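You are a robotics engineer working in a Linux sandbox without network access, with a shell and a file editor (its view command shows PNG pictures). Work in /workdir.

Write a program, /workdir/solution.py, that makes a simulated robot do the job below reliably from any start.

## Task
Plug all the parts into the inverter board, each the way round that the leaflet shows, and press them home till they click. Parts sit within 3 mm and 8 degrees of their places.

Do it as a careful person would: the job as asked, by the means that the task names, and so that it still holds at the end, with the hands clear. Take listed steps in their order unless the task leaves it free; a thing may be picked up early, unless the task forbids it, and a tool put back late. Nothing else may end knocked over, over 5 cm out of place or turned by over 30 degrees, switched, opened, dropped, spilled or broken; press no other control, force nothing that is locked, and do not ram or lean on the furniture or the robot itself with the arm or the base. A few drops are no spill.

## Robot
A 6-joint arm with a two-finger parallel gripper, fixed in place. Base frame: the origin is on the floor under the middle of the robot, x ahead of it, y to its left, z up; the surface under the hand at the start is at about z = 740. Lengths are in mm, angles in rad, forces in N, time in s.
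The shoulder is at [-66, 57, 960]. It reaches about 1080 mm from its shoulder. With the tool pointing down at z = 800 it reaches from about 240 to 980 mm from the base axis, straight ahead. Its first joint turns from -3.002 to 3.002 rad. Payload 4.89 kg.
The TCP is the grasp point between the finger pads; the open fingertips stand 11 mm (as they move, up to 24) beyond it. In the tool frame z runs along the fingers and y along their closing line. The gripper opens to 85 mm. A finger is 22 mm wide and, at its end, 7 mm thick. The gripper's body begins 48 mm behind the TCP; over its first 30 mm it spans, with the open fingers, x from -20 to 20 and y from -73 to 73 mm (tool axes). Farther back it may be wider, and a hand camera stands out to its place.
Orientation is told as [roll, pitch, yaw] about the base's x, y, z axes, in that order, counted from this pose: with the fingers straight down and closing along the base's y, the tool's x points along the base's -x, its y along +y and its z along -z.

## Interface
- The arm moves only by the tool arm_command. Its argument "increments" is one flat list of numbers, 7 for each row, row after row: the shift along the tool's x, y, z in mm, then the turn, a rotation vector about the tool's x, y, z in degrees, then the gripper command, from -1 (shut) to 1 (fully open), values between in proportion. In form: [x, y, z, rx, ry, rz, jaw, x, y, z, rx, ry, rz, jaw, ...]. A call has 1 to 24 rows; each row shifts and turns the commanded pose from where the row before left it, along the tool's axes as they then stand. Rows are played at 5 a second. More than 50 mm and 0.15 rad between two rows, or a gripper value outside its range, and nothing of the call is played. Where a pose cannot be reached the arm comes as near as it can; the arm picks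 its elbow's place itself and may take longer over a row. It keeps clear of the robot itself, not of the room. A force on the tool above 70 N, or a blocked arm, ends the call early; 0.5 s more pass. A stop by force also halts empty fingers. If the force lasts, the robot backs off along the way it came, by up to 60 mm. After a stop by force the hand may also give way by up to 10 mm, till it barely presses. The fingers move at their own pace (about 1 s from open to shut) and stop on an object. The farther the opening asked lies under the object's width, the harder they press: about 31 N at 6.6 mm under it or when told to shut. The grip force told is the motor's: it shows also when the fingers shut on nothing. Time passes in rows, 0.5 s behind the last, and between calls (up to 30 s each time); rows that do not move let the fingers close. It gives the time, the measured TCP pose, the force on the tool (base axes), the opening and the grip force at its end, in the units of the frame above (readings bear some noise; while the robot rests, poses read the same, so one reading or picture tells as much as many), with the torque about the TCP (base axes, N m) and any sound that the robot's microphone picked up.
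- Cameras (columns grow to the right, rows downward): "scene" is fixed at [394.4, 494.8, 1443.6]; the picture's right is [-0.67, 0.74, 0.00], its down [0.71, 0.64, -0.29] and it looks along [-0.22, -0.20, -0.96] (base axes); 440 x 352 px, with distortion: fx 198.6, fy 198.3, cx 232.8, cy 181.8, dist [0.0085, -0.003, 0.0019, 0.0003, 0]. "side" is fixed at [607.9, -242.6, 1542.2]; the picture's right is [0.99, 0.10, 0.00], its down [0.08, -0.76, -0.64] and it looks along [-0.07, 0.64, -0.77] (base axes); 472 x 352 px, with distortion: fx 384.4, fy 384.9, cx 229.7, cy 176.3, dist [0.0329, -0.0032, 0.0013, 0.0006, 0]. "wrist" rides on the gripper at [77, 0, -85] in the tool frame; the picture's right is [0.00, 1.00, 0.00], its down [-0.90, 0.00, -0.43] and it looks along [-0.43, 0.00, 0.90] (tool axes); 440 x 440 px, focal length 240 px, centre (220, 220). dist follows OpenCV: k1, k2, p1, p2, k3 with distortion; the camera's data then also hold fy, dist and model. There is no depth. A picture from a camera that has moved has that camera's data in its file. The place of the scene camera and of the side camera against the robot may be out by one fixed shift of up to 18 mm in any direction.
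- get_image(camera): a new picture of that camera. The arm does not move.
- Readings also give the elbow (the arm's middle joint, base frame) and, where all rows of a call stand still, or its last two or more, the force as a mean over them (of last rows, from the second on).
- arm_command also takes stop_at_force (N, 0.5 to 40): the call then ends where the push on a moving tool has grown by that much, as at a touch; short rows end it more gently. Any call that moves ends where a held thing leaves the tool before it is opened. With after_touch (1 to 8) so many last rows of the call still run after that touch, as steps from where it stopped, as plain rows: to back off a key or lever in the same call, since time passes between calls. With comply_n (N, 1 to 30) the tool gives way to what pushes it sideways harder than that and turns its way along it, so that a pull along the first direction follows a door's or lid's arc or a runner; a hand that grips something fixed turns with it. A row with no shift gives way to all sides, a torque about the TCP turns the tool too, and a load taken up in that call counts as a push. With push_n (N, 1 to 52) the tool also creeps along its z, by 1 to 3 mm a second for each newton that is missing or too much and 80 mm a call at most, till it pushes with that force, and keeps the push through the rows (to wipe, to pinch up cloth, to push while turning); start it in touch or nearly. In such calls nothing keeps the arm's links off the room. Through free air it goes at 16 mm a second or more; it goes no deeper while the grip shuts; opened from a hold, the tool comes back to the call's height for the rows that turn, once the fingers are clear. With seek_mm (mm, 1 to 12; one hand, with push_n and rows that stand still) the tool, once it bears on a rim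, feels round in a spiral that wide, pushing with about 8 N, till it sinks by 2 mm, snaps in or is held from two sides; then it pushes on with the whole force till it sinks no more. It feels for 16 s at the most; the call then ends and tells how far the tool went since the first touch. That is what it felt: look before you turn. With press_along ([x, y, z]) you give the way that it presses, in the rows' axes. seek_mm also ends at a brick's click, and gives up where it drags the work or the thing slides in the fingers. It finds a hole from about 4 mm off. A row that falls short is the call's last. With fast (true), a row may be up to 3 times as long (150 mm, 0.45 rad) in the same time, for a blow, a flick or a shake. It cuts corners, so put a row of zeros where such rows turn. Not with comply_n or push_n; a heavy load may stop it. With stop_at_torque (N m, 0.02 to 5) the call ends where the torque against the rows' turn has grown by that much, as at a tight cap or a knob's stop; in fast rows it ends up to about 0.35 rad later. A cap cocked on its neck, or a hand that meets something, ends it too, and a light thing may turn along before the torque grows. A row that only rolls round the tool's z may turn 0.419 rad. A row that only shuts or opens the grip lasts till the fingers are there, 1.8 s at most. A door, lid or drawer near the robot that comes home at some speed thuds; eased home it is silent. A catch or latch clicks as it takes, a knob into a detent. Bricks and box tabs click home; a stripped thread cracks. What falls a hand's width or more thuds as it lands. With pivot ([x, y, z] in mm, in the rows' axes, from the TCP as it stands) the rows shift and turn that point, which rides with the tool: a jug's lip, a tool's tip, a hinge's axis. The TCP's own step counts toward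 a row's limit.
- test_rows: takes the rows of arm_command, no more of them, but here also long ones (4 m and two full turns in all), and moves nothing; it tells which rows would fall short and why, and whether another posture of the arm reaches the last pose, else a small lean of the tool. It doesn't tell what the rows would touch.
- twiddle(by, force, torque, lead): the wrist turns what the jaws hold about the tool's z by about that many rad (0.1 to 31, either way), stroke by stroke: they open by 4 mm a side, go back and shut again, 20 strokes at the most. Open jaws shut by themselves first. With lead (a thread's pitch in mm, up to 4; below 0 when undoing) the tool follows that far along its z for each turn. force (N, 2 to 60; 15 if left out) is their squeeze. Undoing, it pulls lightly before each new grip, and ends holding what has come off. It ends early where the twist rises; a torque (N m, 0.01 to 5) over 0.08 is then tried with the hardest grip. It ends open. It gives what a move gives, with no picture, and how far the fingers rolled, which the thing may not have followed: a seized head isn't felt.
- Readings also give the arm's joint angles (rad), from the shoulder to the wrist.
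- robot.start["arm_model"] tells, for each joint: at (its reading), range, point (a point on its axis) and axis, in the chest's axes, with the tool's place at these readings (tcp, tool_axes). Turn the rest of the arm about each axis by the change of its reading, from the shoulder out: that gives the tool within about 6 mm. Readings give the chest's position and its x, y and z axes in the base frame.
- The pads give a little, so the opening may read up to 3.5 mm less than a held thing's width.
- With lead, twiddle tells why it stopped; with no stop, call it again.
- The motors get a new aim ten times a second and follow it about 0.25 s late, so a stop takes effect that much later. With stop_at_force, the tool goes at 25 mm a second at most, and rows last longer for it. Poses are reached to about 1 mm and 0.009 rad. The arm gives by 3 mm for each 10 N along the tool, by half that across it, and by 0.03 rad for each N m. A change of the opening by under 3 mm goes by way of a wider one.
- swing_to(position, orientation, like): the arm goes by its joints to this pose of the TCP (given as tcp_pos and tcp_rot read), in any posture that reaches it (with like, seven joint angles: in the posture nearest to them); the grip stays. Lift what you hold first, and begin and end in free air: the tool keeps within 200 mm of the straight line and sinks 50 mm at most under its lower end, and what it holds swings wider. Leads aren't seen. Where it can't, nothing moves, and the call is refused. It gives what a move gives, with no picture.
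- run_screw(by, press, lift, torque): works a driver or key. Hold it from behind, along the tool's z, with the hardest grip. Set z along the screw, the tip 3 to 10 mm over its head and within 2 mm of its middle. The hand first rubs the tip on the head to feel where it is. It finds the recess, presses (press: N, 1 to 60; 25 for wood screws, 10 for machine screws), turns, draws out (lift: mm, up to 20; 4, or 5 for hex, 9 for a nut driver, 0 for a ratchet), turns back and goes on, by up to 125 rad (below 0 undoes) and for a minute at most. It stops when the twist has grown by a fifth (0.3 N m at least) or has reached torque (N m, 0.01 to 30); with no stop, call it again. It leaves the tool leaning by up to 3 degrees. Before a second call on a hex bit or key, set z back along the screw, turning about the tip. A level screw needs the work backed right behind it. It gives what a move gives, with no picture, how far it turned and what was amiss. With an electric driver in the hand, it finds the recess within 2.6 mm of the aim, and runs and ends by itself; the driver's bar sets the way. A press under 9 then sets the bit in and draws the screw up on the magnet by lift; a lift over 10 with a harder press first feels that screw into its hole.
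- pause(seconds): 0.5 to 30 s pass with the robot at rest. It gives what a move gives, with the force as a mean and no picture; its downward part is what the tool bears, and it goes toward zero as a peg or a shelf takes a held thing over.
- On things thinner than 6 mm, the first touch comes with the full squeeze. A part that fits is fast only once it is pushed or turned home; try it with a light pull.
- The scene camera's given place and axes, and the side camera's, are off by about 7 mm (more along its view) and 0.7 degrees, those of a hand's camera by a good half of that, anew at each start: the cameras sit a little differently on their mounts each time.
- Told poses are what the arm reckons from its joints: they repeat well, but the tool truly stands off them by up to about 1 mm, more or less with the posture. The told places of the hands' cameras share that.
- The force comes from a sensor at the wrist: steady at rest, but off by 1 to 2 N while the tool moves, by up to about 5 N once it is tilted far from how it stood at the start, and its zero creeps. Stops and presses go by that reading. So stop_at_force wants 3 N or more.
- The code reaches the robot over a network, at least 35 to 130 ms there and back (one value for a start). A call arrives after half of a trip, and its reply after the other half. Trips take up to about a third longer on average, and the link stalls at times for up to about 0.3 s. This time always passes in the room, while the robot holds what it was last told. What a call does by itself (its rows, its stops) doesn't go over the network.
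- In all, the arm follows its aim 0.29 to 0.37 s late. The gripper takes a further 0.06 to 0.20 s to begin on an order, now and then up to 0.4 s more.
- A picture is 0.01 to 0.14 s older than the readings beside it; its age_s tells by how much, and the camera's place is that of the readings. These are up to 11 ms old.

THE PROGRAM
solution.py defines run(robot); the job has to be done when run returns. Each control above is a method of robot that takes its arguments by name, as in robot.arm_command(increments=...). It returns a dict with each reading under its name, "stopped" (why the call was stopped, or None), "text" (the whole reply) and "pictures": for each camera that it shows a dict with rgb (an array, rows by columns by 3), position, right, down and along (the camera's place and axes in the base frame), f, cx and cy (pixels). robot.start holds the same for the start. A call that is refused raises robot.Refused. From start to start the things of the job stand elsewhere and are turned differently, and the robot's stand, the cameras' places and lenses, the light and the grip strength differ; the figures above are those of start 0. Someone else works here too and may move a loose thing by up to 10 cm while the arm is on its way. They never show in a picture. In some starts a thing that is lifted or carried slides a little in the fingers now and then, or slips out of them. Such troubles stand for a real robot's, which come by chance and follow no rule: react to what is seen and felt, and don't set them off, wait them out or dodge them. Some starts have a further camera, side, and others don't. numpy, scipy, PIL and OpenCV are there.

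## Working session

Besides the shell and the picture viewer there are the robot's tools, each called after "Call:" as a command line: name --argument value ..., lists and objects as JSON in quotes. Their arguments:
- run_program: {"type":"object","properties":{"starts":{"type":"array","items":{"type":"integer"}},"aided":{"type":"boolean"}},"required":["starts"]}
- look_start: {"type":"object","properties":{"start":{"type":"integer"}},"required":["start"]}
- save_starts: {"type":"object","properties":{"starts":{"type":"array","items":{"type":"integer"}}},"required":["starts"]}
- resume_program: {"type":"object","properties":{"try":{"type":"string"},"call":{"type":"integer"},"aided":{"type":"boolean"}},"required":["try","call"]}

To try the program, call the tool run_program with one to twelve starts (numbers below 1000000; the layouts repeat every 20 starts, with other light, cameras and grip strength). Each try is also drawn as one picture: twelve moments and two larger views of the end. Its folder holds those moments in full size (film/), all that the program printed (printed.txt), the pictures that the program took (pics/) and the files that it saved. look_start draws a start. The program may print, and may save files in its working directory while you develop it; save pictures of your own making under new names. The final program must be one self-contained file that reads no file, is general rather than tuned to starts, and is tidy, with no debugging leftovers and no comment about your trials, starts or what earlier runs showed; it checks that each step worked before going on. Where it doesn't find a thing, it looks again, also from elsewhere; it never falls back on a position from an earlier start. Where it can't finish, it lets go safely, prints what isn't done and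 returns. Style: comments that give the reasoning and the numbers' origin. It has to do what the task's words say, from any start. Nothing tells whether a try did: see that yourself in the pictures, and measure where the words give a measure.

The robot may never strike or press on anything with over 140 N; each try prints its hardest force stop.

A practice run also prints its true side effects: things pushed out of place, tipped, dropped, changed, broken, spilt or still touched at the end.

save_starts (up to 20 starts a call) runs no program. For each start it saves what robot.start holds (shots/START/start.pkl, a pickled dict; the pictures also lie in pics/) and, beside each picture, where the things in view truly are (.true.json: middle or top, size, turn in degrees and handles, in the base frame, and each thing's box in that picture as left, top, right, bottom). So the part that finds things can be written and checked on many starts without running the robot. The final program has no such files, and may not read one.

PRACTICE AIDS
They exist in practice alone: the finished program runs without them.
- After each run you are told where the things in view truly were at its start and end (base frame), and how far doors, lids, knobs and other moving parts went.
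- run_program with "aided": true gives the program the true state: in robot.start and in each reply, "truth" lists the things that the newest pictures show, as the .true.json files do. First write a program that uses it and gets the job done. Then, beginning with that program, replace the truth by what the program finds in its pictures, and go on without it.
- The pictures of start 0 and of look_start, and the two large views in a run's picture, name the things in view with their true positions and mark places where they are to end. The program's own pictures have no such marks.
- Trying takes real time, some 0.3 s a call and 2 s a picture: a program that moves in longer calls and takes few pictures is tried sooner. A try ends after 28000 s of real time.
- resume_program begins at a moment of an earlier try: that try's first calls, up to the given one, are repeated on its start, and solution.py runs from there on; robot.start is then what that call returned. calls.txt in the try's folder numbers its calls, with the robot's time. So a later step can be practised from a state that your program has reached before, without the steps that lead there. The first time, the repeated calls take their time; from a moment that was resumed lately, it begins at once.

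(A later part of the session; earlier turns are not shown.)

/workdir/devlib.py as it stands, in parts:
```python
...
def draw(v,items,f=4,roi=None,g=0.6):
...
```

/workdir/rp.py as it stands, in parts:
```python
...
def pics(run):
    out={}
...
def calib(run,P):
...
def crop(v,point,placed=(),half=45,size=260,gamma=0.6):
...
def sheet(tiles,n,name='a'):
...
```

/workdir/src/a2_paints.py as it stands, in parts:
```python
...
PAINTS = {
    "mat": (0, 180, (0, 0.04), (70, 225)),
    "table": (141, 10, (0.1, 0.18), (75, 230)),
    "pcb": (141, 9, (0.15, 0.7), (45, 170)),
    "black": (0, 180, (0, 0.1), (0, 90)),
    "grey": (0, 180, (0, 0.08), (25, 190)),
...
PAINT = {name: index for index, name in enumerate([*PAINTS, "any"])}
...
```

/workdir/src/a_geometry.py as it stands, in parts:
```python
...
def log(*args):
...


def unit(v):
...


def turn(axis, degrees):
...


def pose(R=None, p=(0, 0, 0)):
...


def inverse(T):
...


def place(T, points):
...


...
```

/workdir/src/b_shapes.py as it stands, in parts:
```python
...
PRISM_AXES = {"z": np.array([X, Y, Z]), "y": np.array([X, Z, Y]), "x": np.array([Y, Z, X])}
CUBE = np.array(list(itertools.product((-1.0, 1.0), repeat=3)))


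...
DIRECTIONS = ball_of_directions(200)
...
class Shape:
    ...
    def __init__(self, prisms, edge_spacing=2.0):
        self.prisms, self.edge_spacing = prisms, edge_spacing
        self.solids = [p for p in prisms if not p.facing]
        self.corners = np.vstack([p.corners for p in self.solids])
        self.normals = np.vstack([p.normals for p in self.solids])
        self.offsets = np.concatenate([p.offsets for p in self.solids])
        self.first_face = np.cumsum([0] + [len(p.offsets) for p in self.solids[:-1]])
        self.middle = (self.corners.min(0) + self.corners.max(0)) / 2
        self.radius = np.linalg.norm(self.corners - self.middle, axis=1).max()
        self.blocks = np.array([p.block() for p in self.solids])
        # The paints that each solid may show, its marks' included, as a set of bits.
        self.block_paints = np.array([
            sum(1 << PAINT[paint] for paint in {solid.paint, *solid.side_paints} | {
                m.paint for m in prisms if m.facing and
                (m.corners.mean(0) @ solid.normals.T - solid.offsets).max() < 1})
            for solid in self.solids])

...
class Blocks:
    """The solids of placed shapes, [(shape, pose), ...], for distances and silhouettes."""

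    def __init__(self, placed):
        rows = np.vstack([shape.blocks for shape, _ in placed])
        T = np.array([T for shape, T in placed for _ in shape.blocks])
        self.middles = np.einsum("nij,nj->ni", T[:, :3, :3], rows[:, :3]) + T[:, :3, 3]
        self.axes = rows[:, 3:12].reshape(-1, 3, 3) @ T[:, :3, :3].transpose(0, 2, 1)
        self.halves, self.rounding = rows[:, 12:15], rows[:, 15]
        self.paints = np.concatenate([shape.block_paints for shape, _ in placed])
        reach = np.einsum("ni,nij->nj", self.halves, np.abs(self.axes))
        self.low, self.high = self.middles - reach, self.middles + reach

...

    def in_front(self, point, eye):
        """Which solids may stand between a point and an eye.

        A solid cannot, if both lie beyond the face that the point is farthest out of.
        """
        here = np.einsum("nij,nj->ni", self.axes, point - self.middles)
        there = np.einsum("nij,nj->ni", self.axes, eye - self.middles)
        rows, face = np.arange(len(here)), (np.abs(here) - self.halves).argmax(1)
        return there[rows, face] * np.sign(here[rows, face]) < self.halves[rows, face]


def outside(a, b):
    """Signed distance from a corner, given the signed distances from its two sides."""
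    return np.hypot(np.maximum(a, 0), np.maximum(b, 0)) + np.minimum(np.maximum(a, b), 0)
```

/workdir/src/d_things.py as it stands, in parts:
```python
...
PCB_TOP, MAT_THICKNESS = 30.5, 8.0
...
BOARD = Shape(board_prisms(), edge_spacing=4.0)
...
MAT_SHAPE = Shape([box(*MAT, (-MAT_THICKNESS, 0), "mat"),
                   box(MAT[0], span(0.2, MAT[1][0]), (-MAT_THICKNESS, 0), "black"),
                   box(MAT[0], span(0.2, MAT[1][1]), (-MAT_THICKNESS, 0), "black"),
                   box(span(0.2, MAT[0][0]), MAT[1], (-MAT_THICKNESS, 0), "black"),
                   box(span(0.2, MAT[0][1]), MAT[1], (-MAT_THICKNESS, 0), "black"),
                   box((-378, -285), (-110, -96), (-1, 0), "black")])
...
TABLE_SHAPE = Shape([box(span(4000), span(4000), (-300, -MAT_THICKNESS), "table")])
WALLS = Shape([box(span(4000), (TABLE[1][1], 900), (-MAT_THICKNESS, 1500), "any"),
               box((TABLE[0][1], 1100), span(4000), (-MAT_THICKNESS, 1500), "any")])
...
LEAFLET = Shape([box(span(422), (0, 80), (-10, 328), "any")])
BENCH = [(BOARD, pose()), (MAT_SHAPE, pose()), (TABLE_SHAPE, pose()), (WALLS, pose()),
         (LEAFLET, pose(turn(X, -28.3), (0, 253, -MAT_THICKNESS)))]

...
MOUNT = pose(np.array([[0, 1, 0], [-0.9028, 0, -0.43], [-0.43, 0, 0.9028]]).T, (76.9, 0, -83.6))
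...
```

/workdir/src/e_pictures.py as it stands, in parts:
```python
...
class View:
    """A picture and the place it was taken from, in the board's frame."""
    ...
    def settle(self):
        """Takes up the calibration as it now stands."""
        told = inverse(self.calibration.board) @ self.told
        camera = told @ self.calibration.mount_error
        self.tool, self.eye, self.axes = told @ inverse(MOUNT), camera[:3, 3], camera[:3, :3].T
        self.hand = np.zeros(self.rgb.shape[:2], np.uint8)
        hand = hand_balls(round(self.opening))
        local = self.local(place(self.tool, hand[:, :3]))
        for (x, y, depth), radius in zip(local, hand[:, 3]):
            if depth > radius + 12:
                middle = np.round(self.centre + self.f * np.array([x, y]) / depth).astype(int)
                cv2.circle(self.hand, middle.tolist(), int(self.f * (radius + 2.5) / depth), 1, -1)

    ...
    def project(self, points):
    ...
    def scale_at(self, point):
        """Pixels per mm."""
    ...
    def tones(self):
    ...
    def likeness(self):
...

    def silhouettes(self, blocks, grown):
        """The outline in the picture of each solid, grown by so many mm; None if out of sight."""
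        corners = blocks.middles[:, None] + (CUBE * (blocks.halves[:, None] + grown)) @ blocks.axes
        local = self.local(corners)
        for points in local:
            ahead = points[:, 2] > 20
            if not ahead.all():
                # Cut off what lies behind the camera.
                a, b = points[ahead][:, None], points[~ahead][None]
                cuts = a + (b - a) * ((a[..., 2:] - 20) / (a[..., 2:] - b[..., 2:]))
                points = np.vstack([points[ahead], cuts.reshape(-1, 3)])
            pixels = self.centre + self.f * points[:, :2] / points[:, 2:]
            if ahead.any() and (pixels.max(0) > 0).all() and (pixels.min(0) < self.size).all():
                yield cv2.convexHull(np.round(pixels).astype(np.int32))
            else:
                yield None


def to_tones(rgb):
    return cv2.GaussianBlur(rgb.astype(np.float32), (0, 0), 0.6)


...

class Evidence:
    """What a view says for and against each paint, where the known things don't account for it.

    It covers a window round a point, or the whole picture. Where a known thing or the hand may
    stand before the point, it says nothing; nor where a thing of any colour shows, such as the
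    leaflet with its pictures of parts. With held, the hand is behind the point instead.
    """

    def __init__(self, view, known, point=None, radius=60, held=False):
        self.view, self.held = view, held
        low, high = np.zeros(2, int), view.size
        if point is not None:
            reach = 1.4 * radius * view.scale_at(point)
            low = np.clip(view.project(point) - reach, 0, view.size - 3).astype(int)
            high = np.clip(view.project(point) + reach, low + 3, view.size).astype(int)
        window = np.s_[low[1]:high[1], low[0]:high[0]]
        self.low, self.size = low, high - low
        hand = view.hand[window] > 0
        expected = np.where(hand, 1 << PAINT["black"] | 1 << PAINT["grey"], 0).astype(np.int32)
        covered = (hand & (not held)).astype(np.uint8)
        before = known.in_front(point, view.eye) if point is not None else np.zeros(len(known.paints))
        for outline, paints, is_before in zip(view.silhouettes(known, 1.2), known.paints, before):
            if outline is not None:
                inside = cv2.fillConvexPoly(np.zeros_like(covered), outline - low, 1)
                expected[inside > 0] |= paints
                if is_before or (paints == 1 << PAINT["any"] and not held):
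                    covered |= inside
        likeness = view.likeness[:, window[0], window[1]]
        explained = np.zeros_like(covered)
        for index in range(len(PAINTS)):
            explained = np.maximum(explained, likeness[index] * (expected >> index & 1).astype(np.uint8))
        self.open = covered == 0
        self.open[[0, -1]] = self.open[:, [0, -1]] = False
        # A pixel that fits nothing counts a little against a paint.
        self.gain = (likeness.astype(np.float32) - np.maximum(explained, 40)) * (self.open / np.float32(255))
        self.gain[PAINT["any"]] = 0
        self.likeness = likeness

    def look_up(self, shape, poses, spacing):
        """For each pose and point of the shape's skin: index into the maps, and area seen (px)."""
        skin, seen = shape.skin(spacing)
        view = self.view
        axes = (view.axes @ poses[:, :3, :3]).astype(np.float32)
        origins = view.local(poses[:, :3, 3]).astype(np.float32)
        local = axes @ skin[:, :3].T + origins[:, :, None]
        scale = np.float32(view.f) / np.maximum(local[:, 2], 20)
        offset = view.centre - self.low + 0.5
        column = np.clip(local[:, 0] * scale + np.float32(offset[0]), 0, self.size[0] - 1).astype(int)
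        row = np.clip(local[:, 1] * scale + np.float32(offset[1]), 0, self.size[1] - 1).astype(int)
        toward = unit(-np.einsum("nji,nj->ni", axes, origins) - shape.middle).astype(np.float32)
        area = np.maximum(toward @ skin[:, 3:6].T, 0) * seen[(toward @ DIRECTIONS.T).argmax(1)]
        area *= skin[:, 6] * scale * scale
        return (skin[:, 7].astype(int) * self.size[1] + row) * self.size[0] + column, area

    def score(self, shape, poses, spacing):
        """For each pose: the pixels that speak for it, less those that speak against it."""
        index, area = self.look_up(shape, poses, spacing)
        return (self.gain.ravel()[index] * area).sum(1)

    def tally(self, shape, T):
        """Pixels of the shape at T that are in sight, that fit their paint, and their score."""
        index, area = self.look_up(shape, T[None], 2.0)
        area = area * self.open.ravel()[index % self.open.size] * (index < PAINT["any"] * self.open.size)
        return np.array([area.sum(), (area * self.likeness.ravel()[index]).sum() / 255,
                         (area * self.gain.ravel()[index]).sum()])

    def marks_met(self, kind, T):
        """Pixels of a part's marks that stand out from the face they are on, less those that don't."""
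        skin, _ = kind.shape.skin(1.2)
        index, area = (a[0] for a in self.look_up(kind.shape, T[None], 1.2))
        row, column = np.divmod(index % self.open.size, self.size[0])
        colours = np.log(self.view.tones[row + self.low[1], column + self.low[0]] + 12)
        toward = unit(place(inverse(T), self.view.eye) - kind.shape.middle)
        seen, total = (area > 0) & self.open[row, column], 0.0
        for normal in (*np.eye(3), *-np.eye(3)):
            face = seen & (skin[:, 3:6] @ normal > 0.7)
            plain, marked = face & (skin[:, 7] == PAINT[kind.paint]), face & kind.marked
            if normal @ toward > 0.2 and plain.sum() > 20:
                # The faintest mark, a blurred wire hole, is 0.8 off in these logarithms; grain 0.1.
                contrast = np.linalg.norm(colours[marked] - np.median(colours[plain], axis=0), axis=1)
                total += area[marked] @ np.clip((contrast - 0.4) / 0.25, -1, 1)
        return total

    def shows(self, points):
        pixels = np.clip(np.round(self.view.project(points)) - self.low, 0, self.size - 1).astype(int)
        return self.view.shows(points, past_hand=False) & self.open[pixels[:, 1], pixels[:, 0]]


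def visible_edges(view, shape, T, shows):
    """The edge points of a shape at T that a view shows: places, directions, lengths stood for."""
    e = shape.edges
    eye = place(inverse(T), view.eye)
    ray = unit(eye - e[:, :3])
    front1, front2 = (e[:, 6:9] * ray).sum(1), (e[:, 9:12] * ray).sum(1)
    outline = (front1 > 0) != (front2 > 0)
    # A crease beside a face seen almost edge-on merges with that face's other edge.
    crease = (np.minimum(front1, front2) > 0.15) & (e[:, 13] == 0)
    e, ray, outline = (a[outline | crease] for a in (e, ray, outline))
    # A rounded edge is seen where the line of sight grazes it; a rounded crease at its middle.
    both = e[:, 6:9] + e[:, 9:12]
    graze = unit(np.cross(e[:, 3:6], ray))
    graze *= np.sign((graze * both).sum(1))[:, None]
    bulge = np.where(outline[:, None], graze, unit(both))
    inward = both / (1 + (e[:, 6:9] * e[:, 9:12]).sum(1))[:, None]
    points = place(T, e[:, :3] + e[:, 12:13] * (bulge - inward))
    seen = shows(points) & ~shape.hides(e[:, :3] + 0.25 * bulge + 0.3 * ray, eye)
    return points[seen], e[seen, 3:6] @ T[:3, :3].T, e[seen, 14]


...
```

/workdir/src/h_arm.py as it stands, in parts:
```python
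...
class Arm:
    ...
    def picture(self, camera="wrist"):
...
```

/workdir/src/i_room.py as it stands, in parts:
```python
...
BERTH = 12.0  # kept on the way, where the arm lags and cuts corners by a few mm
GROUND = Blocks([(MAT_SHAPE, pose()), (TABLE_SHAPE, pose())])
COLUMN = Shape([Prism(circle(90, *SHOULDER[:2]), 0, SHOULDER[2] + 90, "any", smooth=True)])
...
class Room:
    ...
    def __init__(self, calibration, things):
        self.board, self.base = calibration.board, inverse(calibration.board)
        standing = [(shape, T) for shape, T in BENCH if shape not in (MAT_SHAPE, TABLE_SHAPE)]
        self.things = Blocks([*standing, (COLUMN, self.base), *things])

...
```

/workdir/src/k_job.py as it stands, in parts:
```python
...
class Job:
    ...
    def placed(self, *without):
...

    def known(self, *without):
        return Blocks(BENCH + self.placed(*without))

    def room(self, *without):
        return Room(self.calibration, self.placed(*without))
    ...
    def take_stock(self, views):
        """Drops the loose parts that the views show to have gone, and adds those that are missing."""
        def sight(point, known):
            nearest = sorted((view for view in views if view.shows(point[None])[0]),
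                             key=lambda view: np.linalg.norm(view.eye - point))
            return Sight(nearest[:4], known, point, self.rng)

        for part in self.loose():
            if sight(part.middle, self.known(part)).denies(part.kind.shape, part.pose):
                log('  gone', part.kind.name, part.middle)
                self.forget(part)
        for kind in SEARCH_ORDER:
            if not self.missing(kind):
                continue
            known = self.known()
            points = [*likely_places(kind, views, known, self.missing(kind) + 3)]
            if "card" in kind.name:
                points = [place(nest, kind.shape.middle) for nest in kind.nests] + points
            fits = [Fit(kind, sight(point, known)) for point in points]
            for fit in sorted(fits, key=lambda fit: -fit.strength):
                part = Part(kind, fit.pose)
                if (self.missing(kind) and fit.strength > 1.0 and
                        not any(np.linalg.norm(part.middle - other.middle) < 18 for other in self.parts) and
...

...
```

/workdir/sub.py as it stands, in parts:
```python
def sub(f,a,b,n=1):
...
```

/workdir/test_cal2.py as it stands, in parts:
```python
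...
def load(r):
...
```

```bash
cd /workdir && grep -n "^capacitor" runs/012_start1/printed.txt | head -40; awk 'NR>=200 && NR<=380' runs/012_start1/printed.txt | grep -v "^  fit" | cut -c1-200 | head -110
```

```text
223:capacitor 984
247:capacitor 1099
250:capacitor: there is nowhere to look from; looking again.
251:capacitor 1112
274:capacitor: the arm did not get there (stopped in row 7: the held thing left the tool; the commanded pose is now the measured one); looking again.
275:capacitor 1206
291:capacitor 1276
295:capacitor: the green terminal block beside it is not where it was; looking again.
296:capacitor 1286
310:capacitor 1354
327:capacitor 1402
342:capacitor 1444
359:capacitor 1486
  gone green terminal block [234 195 13.8]
gate driver card: the gate driver card is not where it was; looking again.
gate driver card 899
  found gate driver card [-299 -124 -0.38] [0.01 0.15 0.99] [1.51 0.63 0.43 0.45]
  found green terminal block [235 194 23.3] [0.01 0.02 -1.00] [1.90 0.78 0.59 0.53]
  found gate driver card [-19.8 10.6 59.2] [0.98 0.16 -0.06] [1.60 0.68 0.40 0.51]
  found fuse [-150 163 4.3] [-0.01 1.00 0.04] [2.23 0.92 0.66 0.65]
gate driver card: the gate driver card is not where it was; looking again.
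gate driver card 927
  found gate driver card [-45.0 19.1 44.9] [-0.94 0.34 0.02] [1.56 0.57 0.17 0.82]
  denied
gate driver card: the gate driver card is not where it was; looking again.
gate driver card 965
  found gate driver card [-23.3 9.1 56.8] [-0.08 0.41 -0.91] [1.83 0.75 0.54 0.54]
gate driver card: the gate driver card is not where it was; looking again.
capacitor 984
  gone orange terminal block [-170 -73.9 26.3]
  gone fuse [-386 -61.5 6.7]
  gone capacitor [-278 157 29.4]
  gone capacitor [-431 24.5 15.9]
  found orange terminal block [-170 -75.3 23.7] [-0.00 -0.04 -1.00] [1.73 0.69 0.51 0.53]
  found fuse [-386 -57.4 7.6] [-0.07 -0.97 0.24] [1.48 0.60 0.41 0.47]
  found capacitor [-432 24.2 14.4] [0.01 0.01 1.00] [2.21 0.86 0.68 0.68]
  found capacitor [-284 168 22.7] [0.04 -0.00 1.00] [2.09 0.90 0.44 0.75]
  gone control card [206 -16.4 19.2]
  found control card [227 -11.0 21.5] [-0.02 -0.04 1.00] [1.39 0.74 0.15 0.49]
  plan seat [-94.0 -36.0 38.0] 4.3 30.0 [6.0 6.0] lean [15.0 15.0]
  last look [0.46 0.29 0.15 0.33 0.29 0.18] [0.67 0.86 0.44]
  at part False [0.75 -0.25 0.45]
  width 30.0 30.0 [0.28 0.42 2.50]
    held [0.84 -0.00 0.52 -0.54 1.26 0.35] slid [1.82 0.11 -0.30 1.06 0.86 -6.8] [0.60 1850 0.59 1904 0.02] [4507 0.94 0.41]
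    held [0.21 -0.02 0.03 0.08 0.57 -0.29] slid [1.82 -0.06 -1.99 0.50 -1.12 -1.87] [0.61 1757 0.58 1794 -0.01] [4533 0.91 0.39]
  lined up shift [-0.59 0.28 0.26] off [-0.03 -0.34 -0.08 -0.38 0.70 0.14] aim-tool [0.16 -0.20 -0.15]
  before push [0.52 -0.14 9.0 -0.30 0.22 0.03]
  pushed 19.0 True [0.35 0.50 -0.81 -0.02 0.26 -0.31] [-0.71 -0.71 0.20]
capacitor 1099
  gone control card [227 -11.0 21.5]
  found control card [209 -21.5 25.1] [-0.00 0.05 1.00] [1.89 0.82 0.45 0.62]
capacitor: there is nowhere to look from; looking again.
capacitor 1112
  gone fuse [-386 -57.4 7.6]
  gone capacitor [-432 24.2 14.4]
  gone capacitor [-284 168 22.7]
  gone orange terminal block [-170 -75.3 23.7]
  found fuse [-383 -61.2 8.7] [0.19 0.96 0.21] [1.91 0.83 0.60 0.49]
  found capacitor [-280 167 26.9] [-0.02 0.01 1.00] [2.30 0.95 0.59 0.75]
  found capacitor [-295 167 14.6] [-0.01 0.01 1.00] [2.24 0.94 0.54 0.76]
  gone current sensor [-2.04 152 6.4]
  gone fuse [-150 163 4.3]
  found gate driver card [-24.3 8.9 54.5] [0.02 0.01 1.00] [1.74 0.88 0.22 0.63]
  gone capacitor [-295 167 14.6]
  found current sensor [-3.5 153 11.2] [-0.06 0.98 0.19] [1.82 0.75 0.55 0.52]
  found fuse [-150 163 5.2] [0.02 1.00 0.06] [2.31 0.93 0.72 0.66]
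  found orange terminal block [-172 -71.4 21.1] [1.00 0.01 0.03] [1.35 0.57 0.36 0.43]
  found capacitor [-431 25.0 15.2] [-0.03 0.05 1.00] [2.12 0.83 0.66 0.63]
  plan seat [-94.0 58.0 38.0] 4.3 30.0 [6.0 6.0] lean [15.0 15.0]
  last look [-0.86 -0.48 0.19 0.11 -0.37 0.08] [0.72 0.93 0.50]
  at part False [0.16 -0.08 -0.22]
  width 29.6 30.0 [-0.14 -1.41 0.60]
capacitor: the arm did not get there (stopped in row 7: the held thing left the tool; the commanded pose is now the measured one); looking again.
capacitor 1206
  gone green terminal block [235 194 23.3]
  found capacitor [-194 217 14.0] [-0.97 0.25 0.04] [2.21 0.89 0.60 0.72]
  found green terminal block [-66.7 -8.4 43.2] [-0.04 0.97 -0.23] [1.57 0.85 0.46 0.26]
  plan nest [-200 50.0 6.6] 13.3 30.0 [6.0 6.0] lean [30.0 60.0]
  last look [0.40 -0.56 0.11 -0.10 0.10 -0.10] [0.85 0.87 0.53]
  at part False [0.04 -0.66 -0.40]
  width 29.6 30.0 [-0.85 -0.71 0.90]
    held [-0.78 0.07 -0.03 0.97 -1.04 -1.09] slid [0.53 0.01 8.5 -0.09 15.6 -0.25] [0.70 1160 0.48 1924 0.44] [3332 0.97 0.58]
    held [0.22 -0.24 0.77 0.29 1.72 0.39] slid [-0.86 0.00 1.04 0.06 -0.33 -0.08] [0.55 1921 0.48 1965 -0.05] [3220 0.95 0.60]
  lined up shift [-0.40 1.44 -0.24] off [-1.19 -1.03 -0.10 1.46 0.93 0.17] aim-tool [0.81 0.59 -0.07]
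  before push [0.68 -0.05 9.0 0.05 0.13 0.08]
  pushed 5.0 False [0.36 0.37 -0.69 0.13 0.25 0.16] [-0.42 0.28 1.90]
capacitor 1276
capacitor: the green terminal block beside it is not where it was; looking again.
capacitor 1286
  found green terminal block [235 194 23.7] [0.00 -0.02 -1.00] [1.95 0.76 0.57 0.63]
  plan seat [-94.0 58.0 38.0] 5.1 30.0 [6.0 6.0] lean [36.0 30.0]
  last look [-0.43 -0.28 -0.18 0.36 0.25 0.90] [0.71 0.85 0.45]
  at part False [0.12 -0.23 -0.04]
  width 29.6 30.0 [-0.21 0.21 1.30]
    held [-0.50 0.30 0.26 0.98 0.84 -2.88] slid [-1.49 0.07 0.29 1.65 -1.18 -2.82] [0.79 711 0.81 815 0.17] [3721 0.93 0.22]
    held [-0.05 0.00 0.07 -0.01 0.06 0.03] slid [0.72 -0.07 0.06 0.13 1.64 0.17] [0.78 824 0.80 857 0.06] [3719 0.91 0.22]
  lined up shift [-0.17 1.14 0.13] off [-1.20 -1.63 -0.25 0.20 0.01 0.21] aim-tool [1.33 0.58 0.05]
  before push [0.03 0.46 9.2 0.20 0.01 0.19]
  pushed 19.0 True [0.35 1.03 -0.58 0.85 -0.05 0.18] [-0.57 0.85 1.80]
capacitor 1354
  plan seat [-94.0 11.0 38.0] 4.3 30.0 [6.0 6.0] lean [14.0 15.0]
  last look [0.88 0.46 0.15 0.37 -0.49 -0.13] [0.74 0.66 0.44]
  at part False [0.20 0.68 -0.09]
  width 29.6 30.0 [0.00 0.14 -0.20]
    held [0.20 0.29 -0.18 -0.06 1.03 0.88] slid [-3.9 0.37 14.4 -2.51 -3.1 4.2] [0.27 -1339 0.67 244 1.58] [3364 0.66 0.07]
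    held [1.47 0.06 -0.49 -0.08 2.60 -0.20] slid [-4.6 -0.34 0.92 -2.03 -8.0 6.8] [0.65 495 0.61 702 0.38] [2907 0.83 0.24]
  lined up shift [-0.20 0.79 0.42] off [2.90 -7.0 -2.34 -6.7 -4.6 -6.9] aim-tool [0.63 0.57 -0.21]
    held [-0.65 -0.19 0.15 -0.42 -1.30 1.27] slid [4.8 0.13 -1.40 2.54 7.7 -6.1] [0.63 850 0.61 1064 0.23] [3371 0.84 0.32]
  lined up shift [-0.13 0.65 0.24] off [-4.2 3.8 4.3 5.8 4.8 6.4] aim-tool [0.40 0.64 -0.63]
    held [0.80 0.14 -0.24 -0.29 1.34 -0.20] slid [-5.4 -0.48 1.53 0.63 -9.2 0.12] [0.69 577 0.63 764 0.27] [2829 0.87 0.27]
  lined up shift [-0.22 0.84 0.48] off [3.3 -7.6 -2.40 -8.0 -4.9 0.43] aim-tool [0.57 0.78 -0.78]
  before push [0.79 0.92 8.2 0.12 -0.23 -0.07]
  pushed 19.0 False [1.11 1.62 0.39 0.69 -0.14 0.08] [-0.50 -0.92 0.50]
capacitor 1402
  plan seat [-94.0 11.0 38.0] 4.3 30.0 [6.0 6.0] lean [5.0 15.0]
  last look [0.21 -0.35 0.10 0.68 -0.15 -0.11] [0.77 0.85 0.10]
  at part False [0.20 0.41 0.65]
  width 30.0 30.0 [-0.00 -0.42 0.50]
    held [-0.10 -0.07 -0.11 -0.72 -0.65 0.67] slid [-1.32 -0.20 0.32 -0.42 -2.65 0.48] [0.66 1103 0.61 1084 -0.07] [4442 0.87 0.25]
    held [0.62 -0.16 -0.33 0.45 0.36 -0.25] slid [-5.0 0.01 0.60 0.13 -9.5 -1.07] [0.69 616 0.75 972 0.64] [3839 0.94 0.25]
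  lined up shift [-0.20 0.50 0.61] off [-0.83 7.4 -2.77 9.8 0.44 0.99] aim-tool [0.75 -0.26 0.48]
    held [-0.30 0.06 0.02 0.06 -0.87 -0.37] slid [5.2 0.01 -1.16 0.03 8.6 0.35] [0.69 1287 0.69 1283 -0.01] [3787 0.97 0.34]
  lined up shift [-0.02 0.28 0.93] off [-0.19 0.49 -0.58 0.86 -0.05 0.51] aim-tool [0.04 0.25 0.11]
```

```bash
cd /workdir && cat lay.py sub.py S.py; python3 -c "
import json
d=json.load(open('shots/1/pics/000_scene.true.json')) if False else None
import glob;f=glob.glob('shots/1/pics/*wrist*.true.json')[0];print(open(f).read()[:1500])"; cat test_fit2.py test_cal2.py | head -80; cat t3.py | head -40
```

```text
import json,glob,pickle,numpy as np
def things(s):
    T={}
    for f in glob.glob(f'/workdir/shots/{s}/pics/*.true.json'):
        for t in json.load(open(f))['things']:
            T[(t['name'],tuple(t['centre']))]=t
    return [t for k,t in sorted(T.items())]
def board(s):
    T=things(s)
    c=[t for t in T if t['name']=='control card'][0]
    a=np.radians(c['yaw']); R=np.array([[np.cos(a),-np.sin(a)],[np.sin(a),np.cos(a)]])
    return np.array(c['centre'][:2])-R@[210,-20],c['yaw'],R
if __name__=='__main__':
  for s in range(20):
    o,y,R=board(s)
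    b=[t['centre'] for t in things(s) if 'main' in t['name']]
    print('START',s,o.round(),y,b)
    out=[]
    for t in things(s):
        if 'main' in t['name']: continue
        p=R.T@(np.array(t['centre'][:2])-o)
        if 'card' in t['name'] and t['tilt']<5 and t['yaw']==y: continue
        out.append(f"{t['name'].split()[0][:3]}{t['name'].split()[1][:3]}({p[0]:.0f},{p[1]:.0f},z{t['foot_top_z'][0]:.0f},t{t['tilt']},r{np.hypot(*t['centre'][:2]):.0f})")
    print('   ',' '.join(out))
def sub(f,a,b,n=1):
    f='/workdir/src/'+f+'.py'; s=open(f).read(); assert s.count(a)>=1,(f,a); open(f,'w').write(s.replace(a,b) if n==0 else s.replace(a,b,n))
import glob as _g
for _f in ['/workdir/src/a_geometry.py','/workdir/src/a2_paints.py']+sorted(_g.glob('/workdir/src/[b-z]*.py')): exec(compile(open(_f).read(),_f,'exec'))
np.set_printoptions(suppress=True,precision=2,linewidth=170)
{"time_s": 0.0, "things": [{"name": "gate driver card", "centre": [626.0, 555.0, 771.0], "size": [36.0, 11.0, 42.0], "yaw": -45.0, "tilt": 3, "foot_top_z": [749.0, 792.0], "box": [201, 321, 213, 341]}, {"name": "gate driver card", "centre": [576.0, 604.0, 771.0], "size": [36.0, 11.0, 42.0], "yaw": -45.0, "tilt": 3, "foot_top_z": [749.0, 792.0], "box": [222, 306, 234, 326]}, {"name": "gate driver card", "centre": [908.0, 272.0, 771.0], "size": [36.0, 11.0, 42.0], "yaw": -45.0, "tilt": 3, "foot_top_z": [749.0, 792.0]}, {"name": "gate driver card", "centre": [958.0, 223.0, 771.0], "size": [36.0, 11.0, 42.0], "yaw": -45.0, "tilt": 3, "foot_top_z": [749.0, 792.0]}, {"name": "round capacitor", "centre": [852.0, 432.0, 771.0], "size": [30.0, 30.0, 46.0], "yaw": 72.0, "tilt": 0, "foot_top_z": [748.0, 794.0], "box": [158, 376, 168, 388]}, {"name": "round capacitor", "centre": [603.0, 651.0, 771.0], "size": [30.0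, 30.0, 46.0], "yaw": 0.0, "tilt": 0, "foot_top_z": [748.0, 794.0], "box": [240, 312, 254, 335]}, {"name": "round capacitor", "centre": [398.0, 655.0, 763.0], "size": [30.0, 30.0, 46.0], "yaw": 165.0, "tilt": 0, "foot_top_z": [740.0, 786.0], "box": [244, 235, 262, 258]}, {"name": "ring choke", "centre": [1047.0, 247.0, 757.0], "size": [38.0, 20.0, 49.0], "yaw": 18.0, "tilt": 93, "foot_top_z": [746.0, 769.0]}, {"name": "current sensor", "centre": [793.0, 441.0, 755.0], "size": [30.0, 14.0, 34.0], "yaw": 24.0, "tilt": 90, "foot_top_z": [748.0, 762.0], "box": [158, 360, 173, 373]}
from test_fit import *
ims=[]; allfits={}
for r in sys.argv[1:]:
    L,c,P=load(r); cd,found=pickle.load(open(f'/tmp/{r}.pkl','rb')); c.__dict__.update(cd); [v.settle() for _,v,_ in L]; rng=np.random.default_rng(0); print(r); allfits[r]=[]
    for tag in dict.fromkeys(t for t,_,_ in L[12:]):
        if 'inverter' in tag[0]: continue
        k=KD[NM.get(tag[0],tag[0])]; p=np.array(tag[1]); W=[v for t,v,_ in L if t==tag]
        known=Blocks(BENCH+[(KD[n].shape,T) for n,T in found if np.linalg.norm(place(T,KD[n].shape.middle)-p)>14])
        t=time.time(); f=Fit(k,Sight(W,known,p,rng)); t=time.time()-t; f2=Fit(k,Sight(W[:2],known,p,rng))
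        print(desc(k,f.pose),fd(f),'%.1fs'%t,'| 2 views',np.round(apart(f.pose,f2.pose,k.shape.middle),1),'%.2f %.0f'%(f2.doubt,f2.lead)); allfits[r].append((tag,k.name,f.pose))
        for v in W:
            im=overlay(v,[(k.shape,f.pose)],2); x=(v.project(p)*2).astype(int); ims.append(cv2.getRectSubPix(im,(150,150),x.tolist()))
pickle.dump(allfits,open('/tmp/allfits.pkl','wb'))
cv2.imwrite('v/a.png',dv.grid(ims,9))
from S import *
import pickle,dv,sys
from test_cal import overlay
def load(r):
    log,cd,P=pickle.load(open(f'/workdir/runs/{r}/log.pkl','rb')); c=Calibration(); c.__dict__.update(cd)
    return [(tag,View(rep['pictures']['wrist'],85,c),rep['truth']) for tag,rep in log],c,P
def resid(v):
    p,d,_=visible_edges(v,BOARD_EDGES,pose(),v.shows); s=np.zeros(3); 
    if len(p)<40: return None
    for it in range(5):
        rate,off,clear=find_edges(v,v.plain_tones,p+s,d,2.5); w=clear/(1+(off/.7)**2)**2
        s+=np.linalg.solve(rate.T@(rate*w[:,None])+np.eye(3)*.01,rate.T@(w*off))
    return s,((abs(off)<.7)&(clear>.5)).mean()
if __name__=='__main__':
  for r in ('011_start1','011_start12','011_start4'):
    L,c,P=load(r); print(r,L[0][1].f)
    for tag,v,_ in L[:12]:
        print(tag,'eye',v.eye.round(),'yaw %4.0f tilt %2.0f'%(heading(v.tool[:3,1]),np.degrees(np.arccos(-v.tool[2,2]))),resid(v),joints_for(c.board@v.tool))
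    if r=='011_start1': cv2.imwrite('v/a.png',dv.grid([overlay(v,[(BOARD_EDGES,pose())],2)[:640] for _,v,_ in L[1:5]],2))
import pickle,time
class Job:
    def __init__(s,robot):
        s.cal=Calibration(); s.arm=Arm(robot,s.cal); s.rng=np.random.default_rng(0); s.log=[]; s.robot=robot
    def look(s,room,point,dist,merit,tag):
        for T in itertools.islice(room.viewpoints(s.arm.tool,np.array(point,float),dist,merit,s.rng),8):
            r=room.route(s.arm.aim,T,85)
            if r: break
        else: print('no view',tag); return None
        s.arm.travel(r); rep=s.robot.get_image(camera='wrist'); s.log.append((tag,dict(rep)))
        print(tag,len(r),'rows',np.round(apart(s.arm.tool,T),2))
        return View(rep['pictures']['wrist'],85,s.cal)
def run(robot):
    np.set_printoptions(suppress=True,precision=2,linewidth=160)
    j=Job(robot); c=j.cal; t0=time.time()
    c.board,m=board_roughly(list(robot.start['pictures'].values()),(200,0),1300,10,range(0,360,5))
    R=lambda:Room(c,[],CLUTTER)
    v=j.look(R(),(0,40,45),(400,440),lambda a,t:8*t[:,2]+np.abs(a[:,0,1]),'over')
    h=heading(c.board[:3,0])
    c.board,m2=board_roughly([j.log[-1][1]['pictures']['wrist']],c.board[:2,3],560,4,np.arange(h-7,h+7.1,1)); v.settle()
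    print(m,m2,calibrate([v],c,[20,6,3,0])); V=[v]
    for k in range(5):
        p=np.array([0,0,45.])
        V.append(j.look(R(),p,(200,260),lambda a,t:np.min([angles_to(a,u.tool[:3,:3]) for u in V],0)/70-1.5*np.abs(a[:,2,2]+0.85)+t[:,2],'cal'))
    print(calibrate(V,c,[10,5,2,0,0,0]),c.board[:3,3],heading(c.board[:3,0]),twist_between(pose(),c.mount_error)*[1,1,1,57,57,57])
    for u in (-340,0,340):
        W=[]
        for k in range(2):
            p=np.array([u,20+130*(u==0),10.]); W.append(j.look(R(),p,(320,380),lambda a,t:novelty(t,p,W)+3*t[:,2],'survey'))
        V+=W
    print(calibrate(V,c,[3,0,0,0]),c.board[:3,3],heading(c.board[:3,0]),twist_between(pose(),c.mount_error)*[1,1,1,57,57,57])
    balance_colours(V,c)
    truth={}
    for tag,rep in j.log:
        for t in rep['truth']:
            if 'main' not in t['name']: truth[tuple(t['centre'])]=t
    P=sorted([(place(inverse(c.board),k),t['name']) for k,t in truth.items()],key=lambda a:a[0][0])
    seen=set()
    for p,name in P:
        if 'card' in name and name in seen: continue
```

```bash
cd /workdir && cp -r src src_v1 && python3 - <<'EOF'
from sub import sub
import re
s=open('src/e_pictures.py').read()
a=s.index('    def silhouettes(self'); b=s.index('def to_tones')
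s=s[:a]+'''    def draw(self, placed, low, nearness, paints):
        """Draws placed shapes into maps of the nearest solid's 1 / depth and of its paints.

        The maps cover a window of the picture whose corner is the pixel low.
        """
        for shape, T in placed:
            R, origin = self.axes @ T[:3, :3], self.local(T[:3, 3])
            for solid, own_paints in zip(shape.solids, shape.solid_paints):
                corners, first, last = solid.corners @ R.T + origin, np.zeros(2, int), nearness.shape[::-1]
                if corners[:, 2].min() > 1:
                    pixels = self.centre - low + self.f * corners[:, :2] / corners[:, 2:]
                    first, last = np.clip([pixels.min(0), pixels.max(0) + 1], 0, last).astype(int)
                normals = solid.normals @ R.T
                offsets = solid.offsets + normals @ origin
                if corners[:, 2].max() < 1 or (first >= last).any() or offsets.min() > 0:
                    continue
                # On each face's plane 1 / depth is linear in the pixel. A ray is inside the solid
                # behind all the faces that look at the eye, and before all the others.
                x, y = (np.float32(np.arange(first[k], last[k]) + low[k] - self.centre[k]) / self.f
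                        for k in (0, 1))
                a, b, c = np.float32(normals.T / (offsets + 1e-9))[:, :, None, None]
                planes = (a * x + c) + b * y[:, None]
                enter, window = planes[offsets < 0].min(0), np.s_[first[1]:last[1], first[0]:last[0]]
                hit = enter > np.maximum(planes[offsets >= 0].max(0), nearness[window])
                nearness[window][hit], paints[window][hit] = enter[hit], own_paints

    @functools.cached_property
    def bench(self):
        """The maps of the bare bench. What lies on the ground is never hidden by it."""
        nearness, paints = np.zeros(self.hand.shape, np.float32), np.zeros(self.hand.shape, np.int32)
        self.draw(GROUND_SHAPES, np.zeros(2, int), nearness, paints)
        nearness[:] = 0
        self.draw(FIXTURES, np.zeros(2, int), nearness, paints)
        return nearness, paints


'''+s[b:]
a=s.index('class Evidence:'); b=s.index('def visible_edges')
s=s[:a]+'''class Evidence:
    """What a view says for and against each paint, where the known things don't account for it.

    It covers a window round a point, or the whole picture. It says nothing of what a known thing
    or the hand would hide, nor where a thing of any colour shows, such as the leaflet with its
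    pictures of parts. With held, the hand is behind the point instead.
    """

    def __init__(self, view, things, point=None, radius=60, held=False):
        self.view = view
        low, high, scale = np.zeros(2, int), view.size, view.f / view.eye[2]
        if point is not None:
            scale = view.scale_at(point)
            low = np.clip(view.project(point) - 1.4 * radius * scale, 0, view.size - 3).astype(int)
            high = np.clip(view.project(point) + 1.4 * radius * scale, low + 3, view.size).astype(int)
        window = np.s_[low[1]:high[1], low[0]:high[0]]
        self.low, self.size = low, high - low
        nearness, paints = (bench[window].copy() for bench in view.bench)
        view.draw(things, low, nearness, paints)
        blind = (paints == 1 << PAINT["any"]) | (view.hand[window] > 0)
        paints[view.hand[window] > 0] |= 1 << PAINT["black"] | 1 << PAINT["grey"]
        # The known things may be out by a millimetre or so, and their edges are blurred.
        blur = np.ones((2 * round(0.8 + scale) + 1,) * 2, np.uint8)
        self.likeness = view.likeness[:, window[0], window[1]]
        explained = np.full(paints.shape, 40, np.uint8)  # what fits nothing counts a little against all
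        for index in range(len(PAINTS)):
            expected = cv2.dilate((paints >> index & 1).astype(np.uint8), blur)
            explained = np.maximum(explained, self.likeness[index] * expected)
        self.gain = (self.likeness.astype(np.float32) - explained) / 255
        self.gain[PAINT["any"]] = 0
        # How deep into the scene each pixel sees.
        self.depth = 1 / (cv2.dilate(nearness, blur) + np.float32(1e-4 / 4)) * np.float32(1.015)
        self.depth[blind & (not held)] = self.depth[[0, -1]] = self.depth[:, [0, -1]] = 0
        self.open = self.depth > 0

    def look_up(self, shape, poses, spacing):
        """For each pose and point of the shape's skin: index into the maps, and area seen (px)."""
        skin, seen = shape.skin(spacing)
        view = self.view
        axes = (view.axes @ poses[:, :3, :3]).astype(np.float32)
        origins = view.local(poses[:, :3, 3]).astype(np.float32)
        local = axes @ skin[:, :3].T + origins[:, :, None]
        scale = np.float32(view.f) / np.maximum(local[:, 2], 20)
        offset = view.centre - self.low + 0.5
        column = np.clip(local[:, 0] * scale + np.float32(offset[0]), 0, self.size[0] - 1).astype(int)
        row = np.clip(local[:, 1] * scale + np.float32(offset[1]), 0, self.size[1] - 1).astype(int)
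        pixel = row * self.size[0] + column
        toward = unit(-np.einsum("nji,nj->ni", axes, origins) - shape.middle).astype(np.float32)
        area = np.maximum(toward @ skin[:, 3:6].T, 0) * seen[(toward @ DIRECTIONS.T).argmax(1)]
        area *= skin[:, 6] * scale * scale * (np.maximum(local[:, 2], 20) < self.depth.ravel()[pixel])
        return skin[:, 7].astype(int) * self.depth.size + pixel, area

    def score(self, shape, poses, spacing):
        """For each pose: the pixels that speak for it, less those that speak against it."""
        index, area = self.look_up(shape, poses, spacing)
        return (self.gain.ravel()[index] * area).sum(1)

    def tally(self, shape, T):
        """Pixels of the shape at T that are in sight, that fit their paint, and their score."""
        index, area = self.look_up(shape, T[None], 2.0)
        area = area * (index < PAINT["any"] * self.depth.size)
        return np.array([area.sum(), (area * self.likeness.ravel()[index]).sum() / 255,
                         (area * self.gain.ravel()[index]).sum()])

    def marks_met(self, kind, T):
        """Pixels of a part's marks that stand out from the face they are on, less those that don't."""
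        skin, _ = kind.shape.skin(1.2)
        index, area = (a[0] for a in self.look_up(kind.shape, T[None], 1.2))
        row, column = np.divmod(index % self.depth.size, self.size[0])
        colours = np.log(self.view.tones[row + self.low[1], column + self.low[0]] + 12)
        toward = unit(place(inverse(T), self.view.eye) - kind.shape.middle)
        total = 0.0
        for normal in (*np.eye(3), *-np.eye(3)):
            face = (area > 0) & (skin[:, 3:6] @ normal > 0.7)
            plain, marked = face & (skin[:, 7] == PAINT[kind.paint]), face & kind.marked
            if normal @ toward > 0.2 and plain.sum() > 20:
                # The faintest mark, a blurred wire hole, is 0.8 off in these logarithms; grain 0.1.
                contrast = np.linalg.norm(colours[marked] - np.median(colours[plain], axis=0), axis=1)
                total += area[marked] @ np.clip((contrast - 0.4) / 0.25, -1, 1)
        return total

    def shows(self, points):
        column, row = np.clip(np.round(self.view.project(points)) - self.low, 0, self.size - 1).astype(int).T
        return self.view.shows(points, past_hand=False) & (self.view.local(points)[:, 2] < self.depth[row, column])


'''+s[b:]
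s=s.replace('''        self.tool, self.eye, self.axes = told @ inverse(MOUNT), camera[:3, 3], camera[:3, :3].T
''','''        self.tool, self.eye, self.axes = told @ inverse(MOUNT), camera[:3, 3], camera[:3, :3].T
        vars(self).pop("bench", None)
''')
s=s.replace("self.depth = 1 / (cv2.dilate(nearness, blur) + np.float32(1e-4 / 4)) * np.float32(1.015)","self.depth = 1 / np.maximum(cv2.dilate(nearness, blur), 1e-4) + 2")
open('src/e_pictures.py','w').write(s)

s=open('src/b_shapes.py').read()
a=s.index('\n    def in_front('); b=s.index('\n\ndef outside')
s=s[:a]+s[b:]
s=s.replace("        self.paints = np.concatenate([shape.block_paints for shape, _ in placed])\n","").replace('block_paints','solid_paints').replace("for distances and silhouettes","for measuring distances")
s=s.replace("CUBE = np.array(list(itertools.product((-1.0, 1.0), repeat=3)))\n","")
open('src/b_shapes.py','w').write(s)
sub('d_things','''BENCH = [(BOARD, pose()), (MAT_SHAPE, pose()), (TABLE_SHAPE, pose()), (WALLS, pose()),
         (LEAFLET, pose(turn(X, -28.3), (0, 253, -MAT_THICKNESS)))]''','''GROUND_SHAPES = [(MAT_SHAPE, pose()), (TABLE_SHAPE, pose())]
FIXTURES = [(BOARD, pose()), (WALLS, pose()), (LEAFLET, pose(turn(X, -28.3), (0, 253, -MAT_THICKNESS)))]''')
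sub('i_room','GROUND = Blocks([(MAT_SHAPE, pose()), (TABLE_SHAPE, pose())])','GROUND = Blocks(GROUND_SHAPES)')
sub('i_room','''        standing = [(shape, T) for shape, T in BENCH if shape not in (MAT_SHAPE, TABLE_SHAPE)]
        self.things = Blocks([*standing, ''','''        self.things = Blocks([*FIXTURES, ''')
sub('k_job','''    def known(self, *without):
        return Blocks(BENCH + self.placed(*without))

''','')
sub('k_job','self.known(','self.placed(',0)
s=open('fake.py').read().replace('from S import *\n','from S import *\nBENCH=GROUND_SHAPES+FIXTURES\n',1); open('fake.py','w').write(s)
EOF
grep -n "CUBE\|BENCH\|known" src/*.py | cut -c1-150; sed -n 1,12p runs/012_start1/calls.txt | cut -c1-200; grep -c . runs/012_start1/calls.txt; ls runs/012_start1/pics | wc -l
```

```text
src/e_pictures.py:132:    """What a view says for and against each paint, where the known things don't account for it.
src/e_pictures.py:134:    It covers a window round a point, or the whole picture. It says nothing of what a known thing
src/e_pictures.py:152:        # The known things may be out by a millimetre or so, and their edges are blurred.
src/f_board.py:99:    What is known beforehand: the table is level, and the mount is out by a few mm and about
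src/g_parts.py:46:    """What several views show round one point, beyond the known things."""
src/g_parts.py:48:    def __init__(self, views, known, point, rng, radius=70, held=False):
src/g_parts.py:49:        self.evidence = [Evidence(view, known, point, radius, held) for view in views
src/g_parts.py:93:        belief: a pose known beforehand and its firmness (inverse covariance of a twist about
src/g_parts.py:157:def likely_places(kind, views, known, count):
src/g_parts.py:164:        evidence, blur = Evidence(view, known), 6 * view.f / view.eye[2]
src/g_parts.py:179:def held_pose(kind, view, known, expected, rng):
src/g_parts.py:186:    sight = Sight([view], known, place(expected, shape.middle), rng, held=True)
src/i_room.py:31:        # Only the fingers' shape is known closely; the rest gets a margin, the arm a larger one.
src/k_job.py:87:        unknown = [(ON_BOARD, pose())] * self.any_missing()
src/k_job.py:88:        room = Room(self.calibration, self.placed() + unknown)
src/k_job.py:126:        def sight(point, known):
src/k_job.py:129:            return Sight(nearest[:4], known, point, self.rng)
src/k_job.py:138:            known = self.placed()
src/k_job.py:139:            points = [*likely_places(kind, views, known, self.missing(kind) + 3)]
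src/k_job.py:142:            fits = [Fit(kind, sight(point, known)) for point in points]
src/k_job.py:170:            known = self.placed(part)
src/k_job.py:171:            if len(views) > 1 and Sight(views[-1:], known, part.middle, self.rng).denies(kind.shape, part.pose):
src/k_job.py:174:            fit = Fit(kind, Sight(views, known, part.middle, self.rng), [part.pose])
1 4.3 s arm_command
2 4.3 s get_image
3 10.2 s arm_command
4 10.3 s get_image
5 15.8 s arm_command
6 18.9 s arm_command
7 18.9 s get_image
8 22.2 s arm_command
9 22.3 s get_image
10 27.8 s arm_command
11 29.9 s arm_command
12 30.0 s get_image
1326
944
```

```bash
cd /workdir && export OMP_NUM_THREADS=1 && cat > /tmp/t.py <<'EOF'
import sys; sys.path.insert(0,'/workdir')
from rp import *
P=pics('012_start1'); c=calib('012_start1',P); pickle.dump(c.__dict__,open('/tmp/c1.pkl','wb'))
p=np.array([-300,-123,10.]); V={k:View(P[k],85,c) for k in P}
near=sorted([k for k,v in V.items() if v.shows(p[None])[0]],key=lambda k:np.linalg.norm(V[k].eye-p))[:10]
print(near,[round(np.linalg.norm(V[k].eye-p)) for k in near])
sheet([crop(V[k],p,half=40,size=240) for k in near],5)
EOF
python3 /tmp/t.py
```

```text
[1270, 1254, 1044, 1262, 603, 485, 851, 601, 1052, 401] [136, 152, 167, 183, 183, 188, 193, 194, 195, 199]
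```

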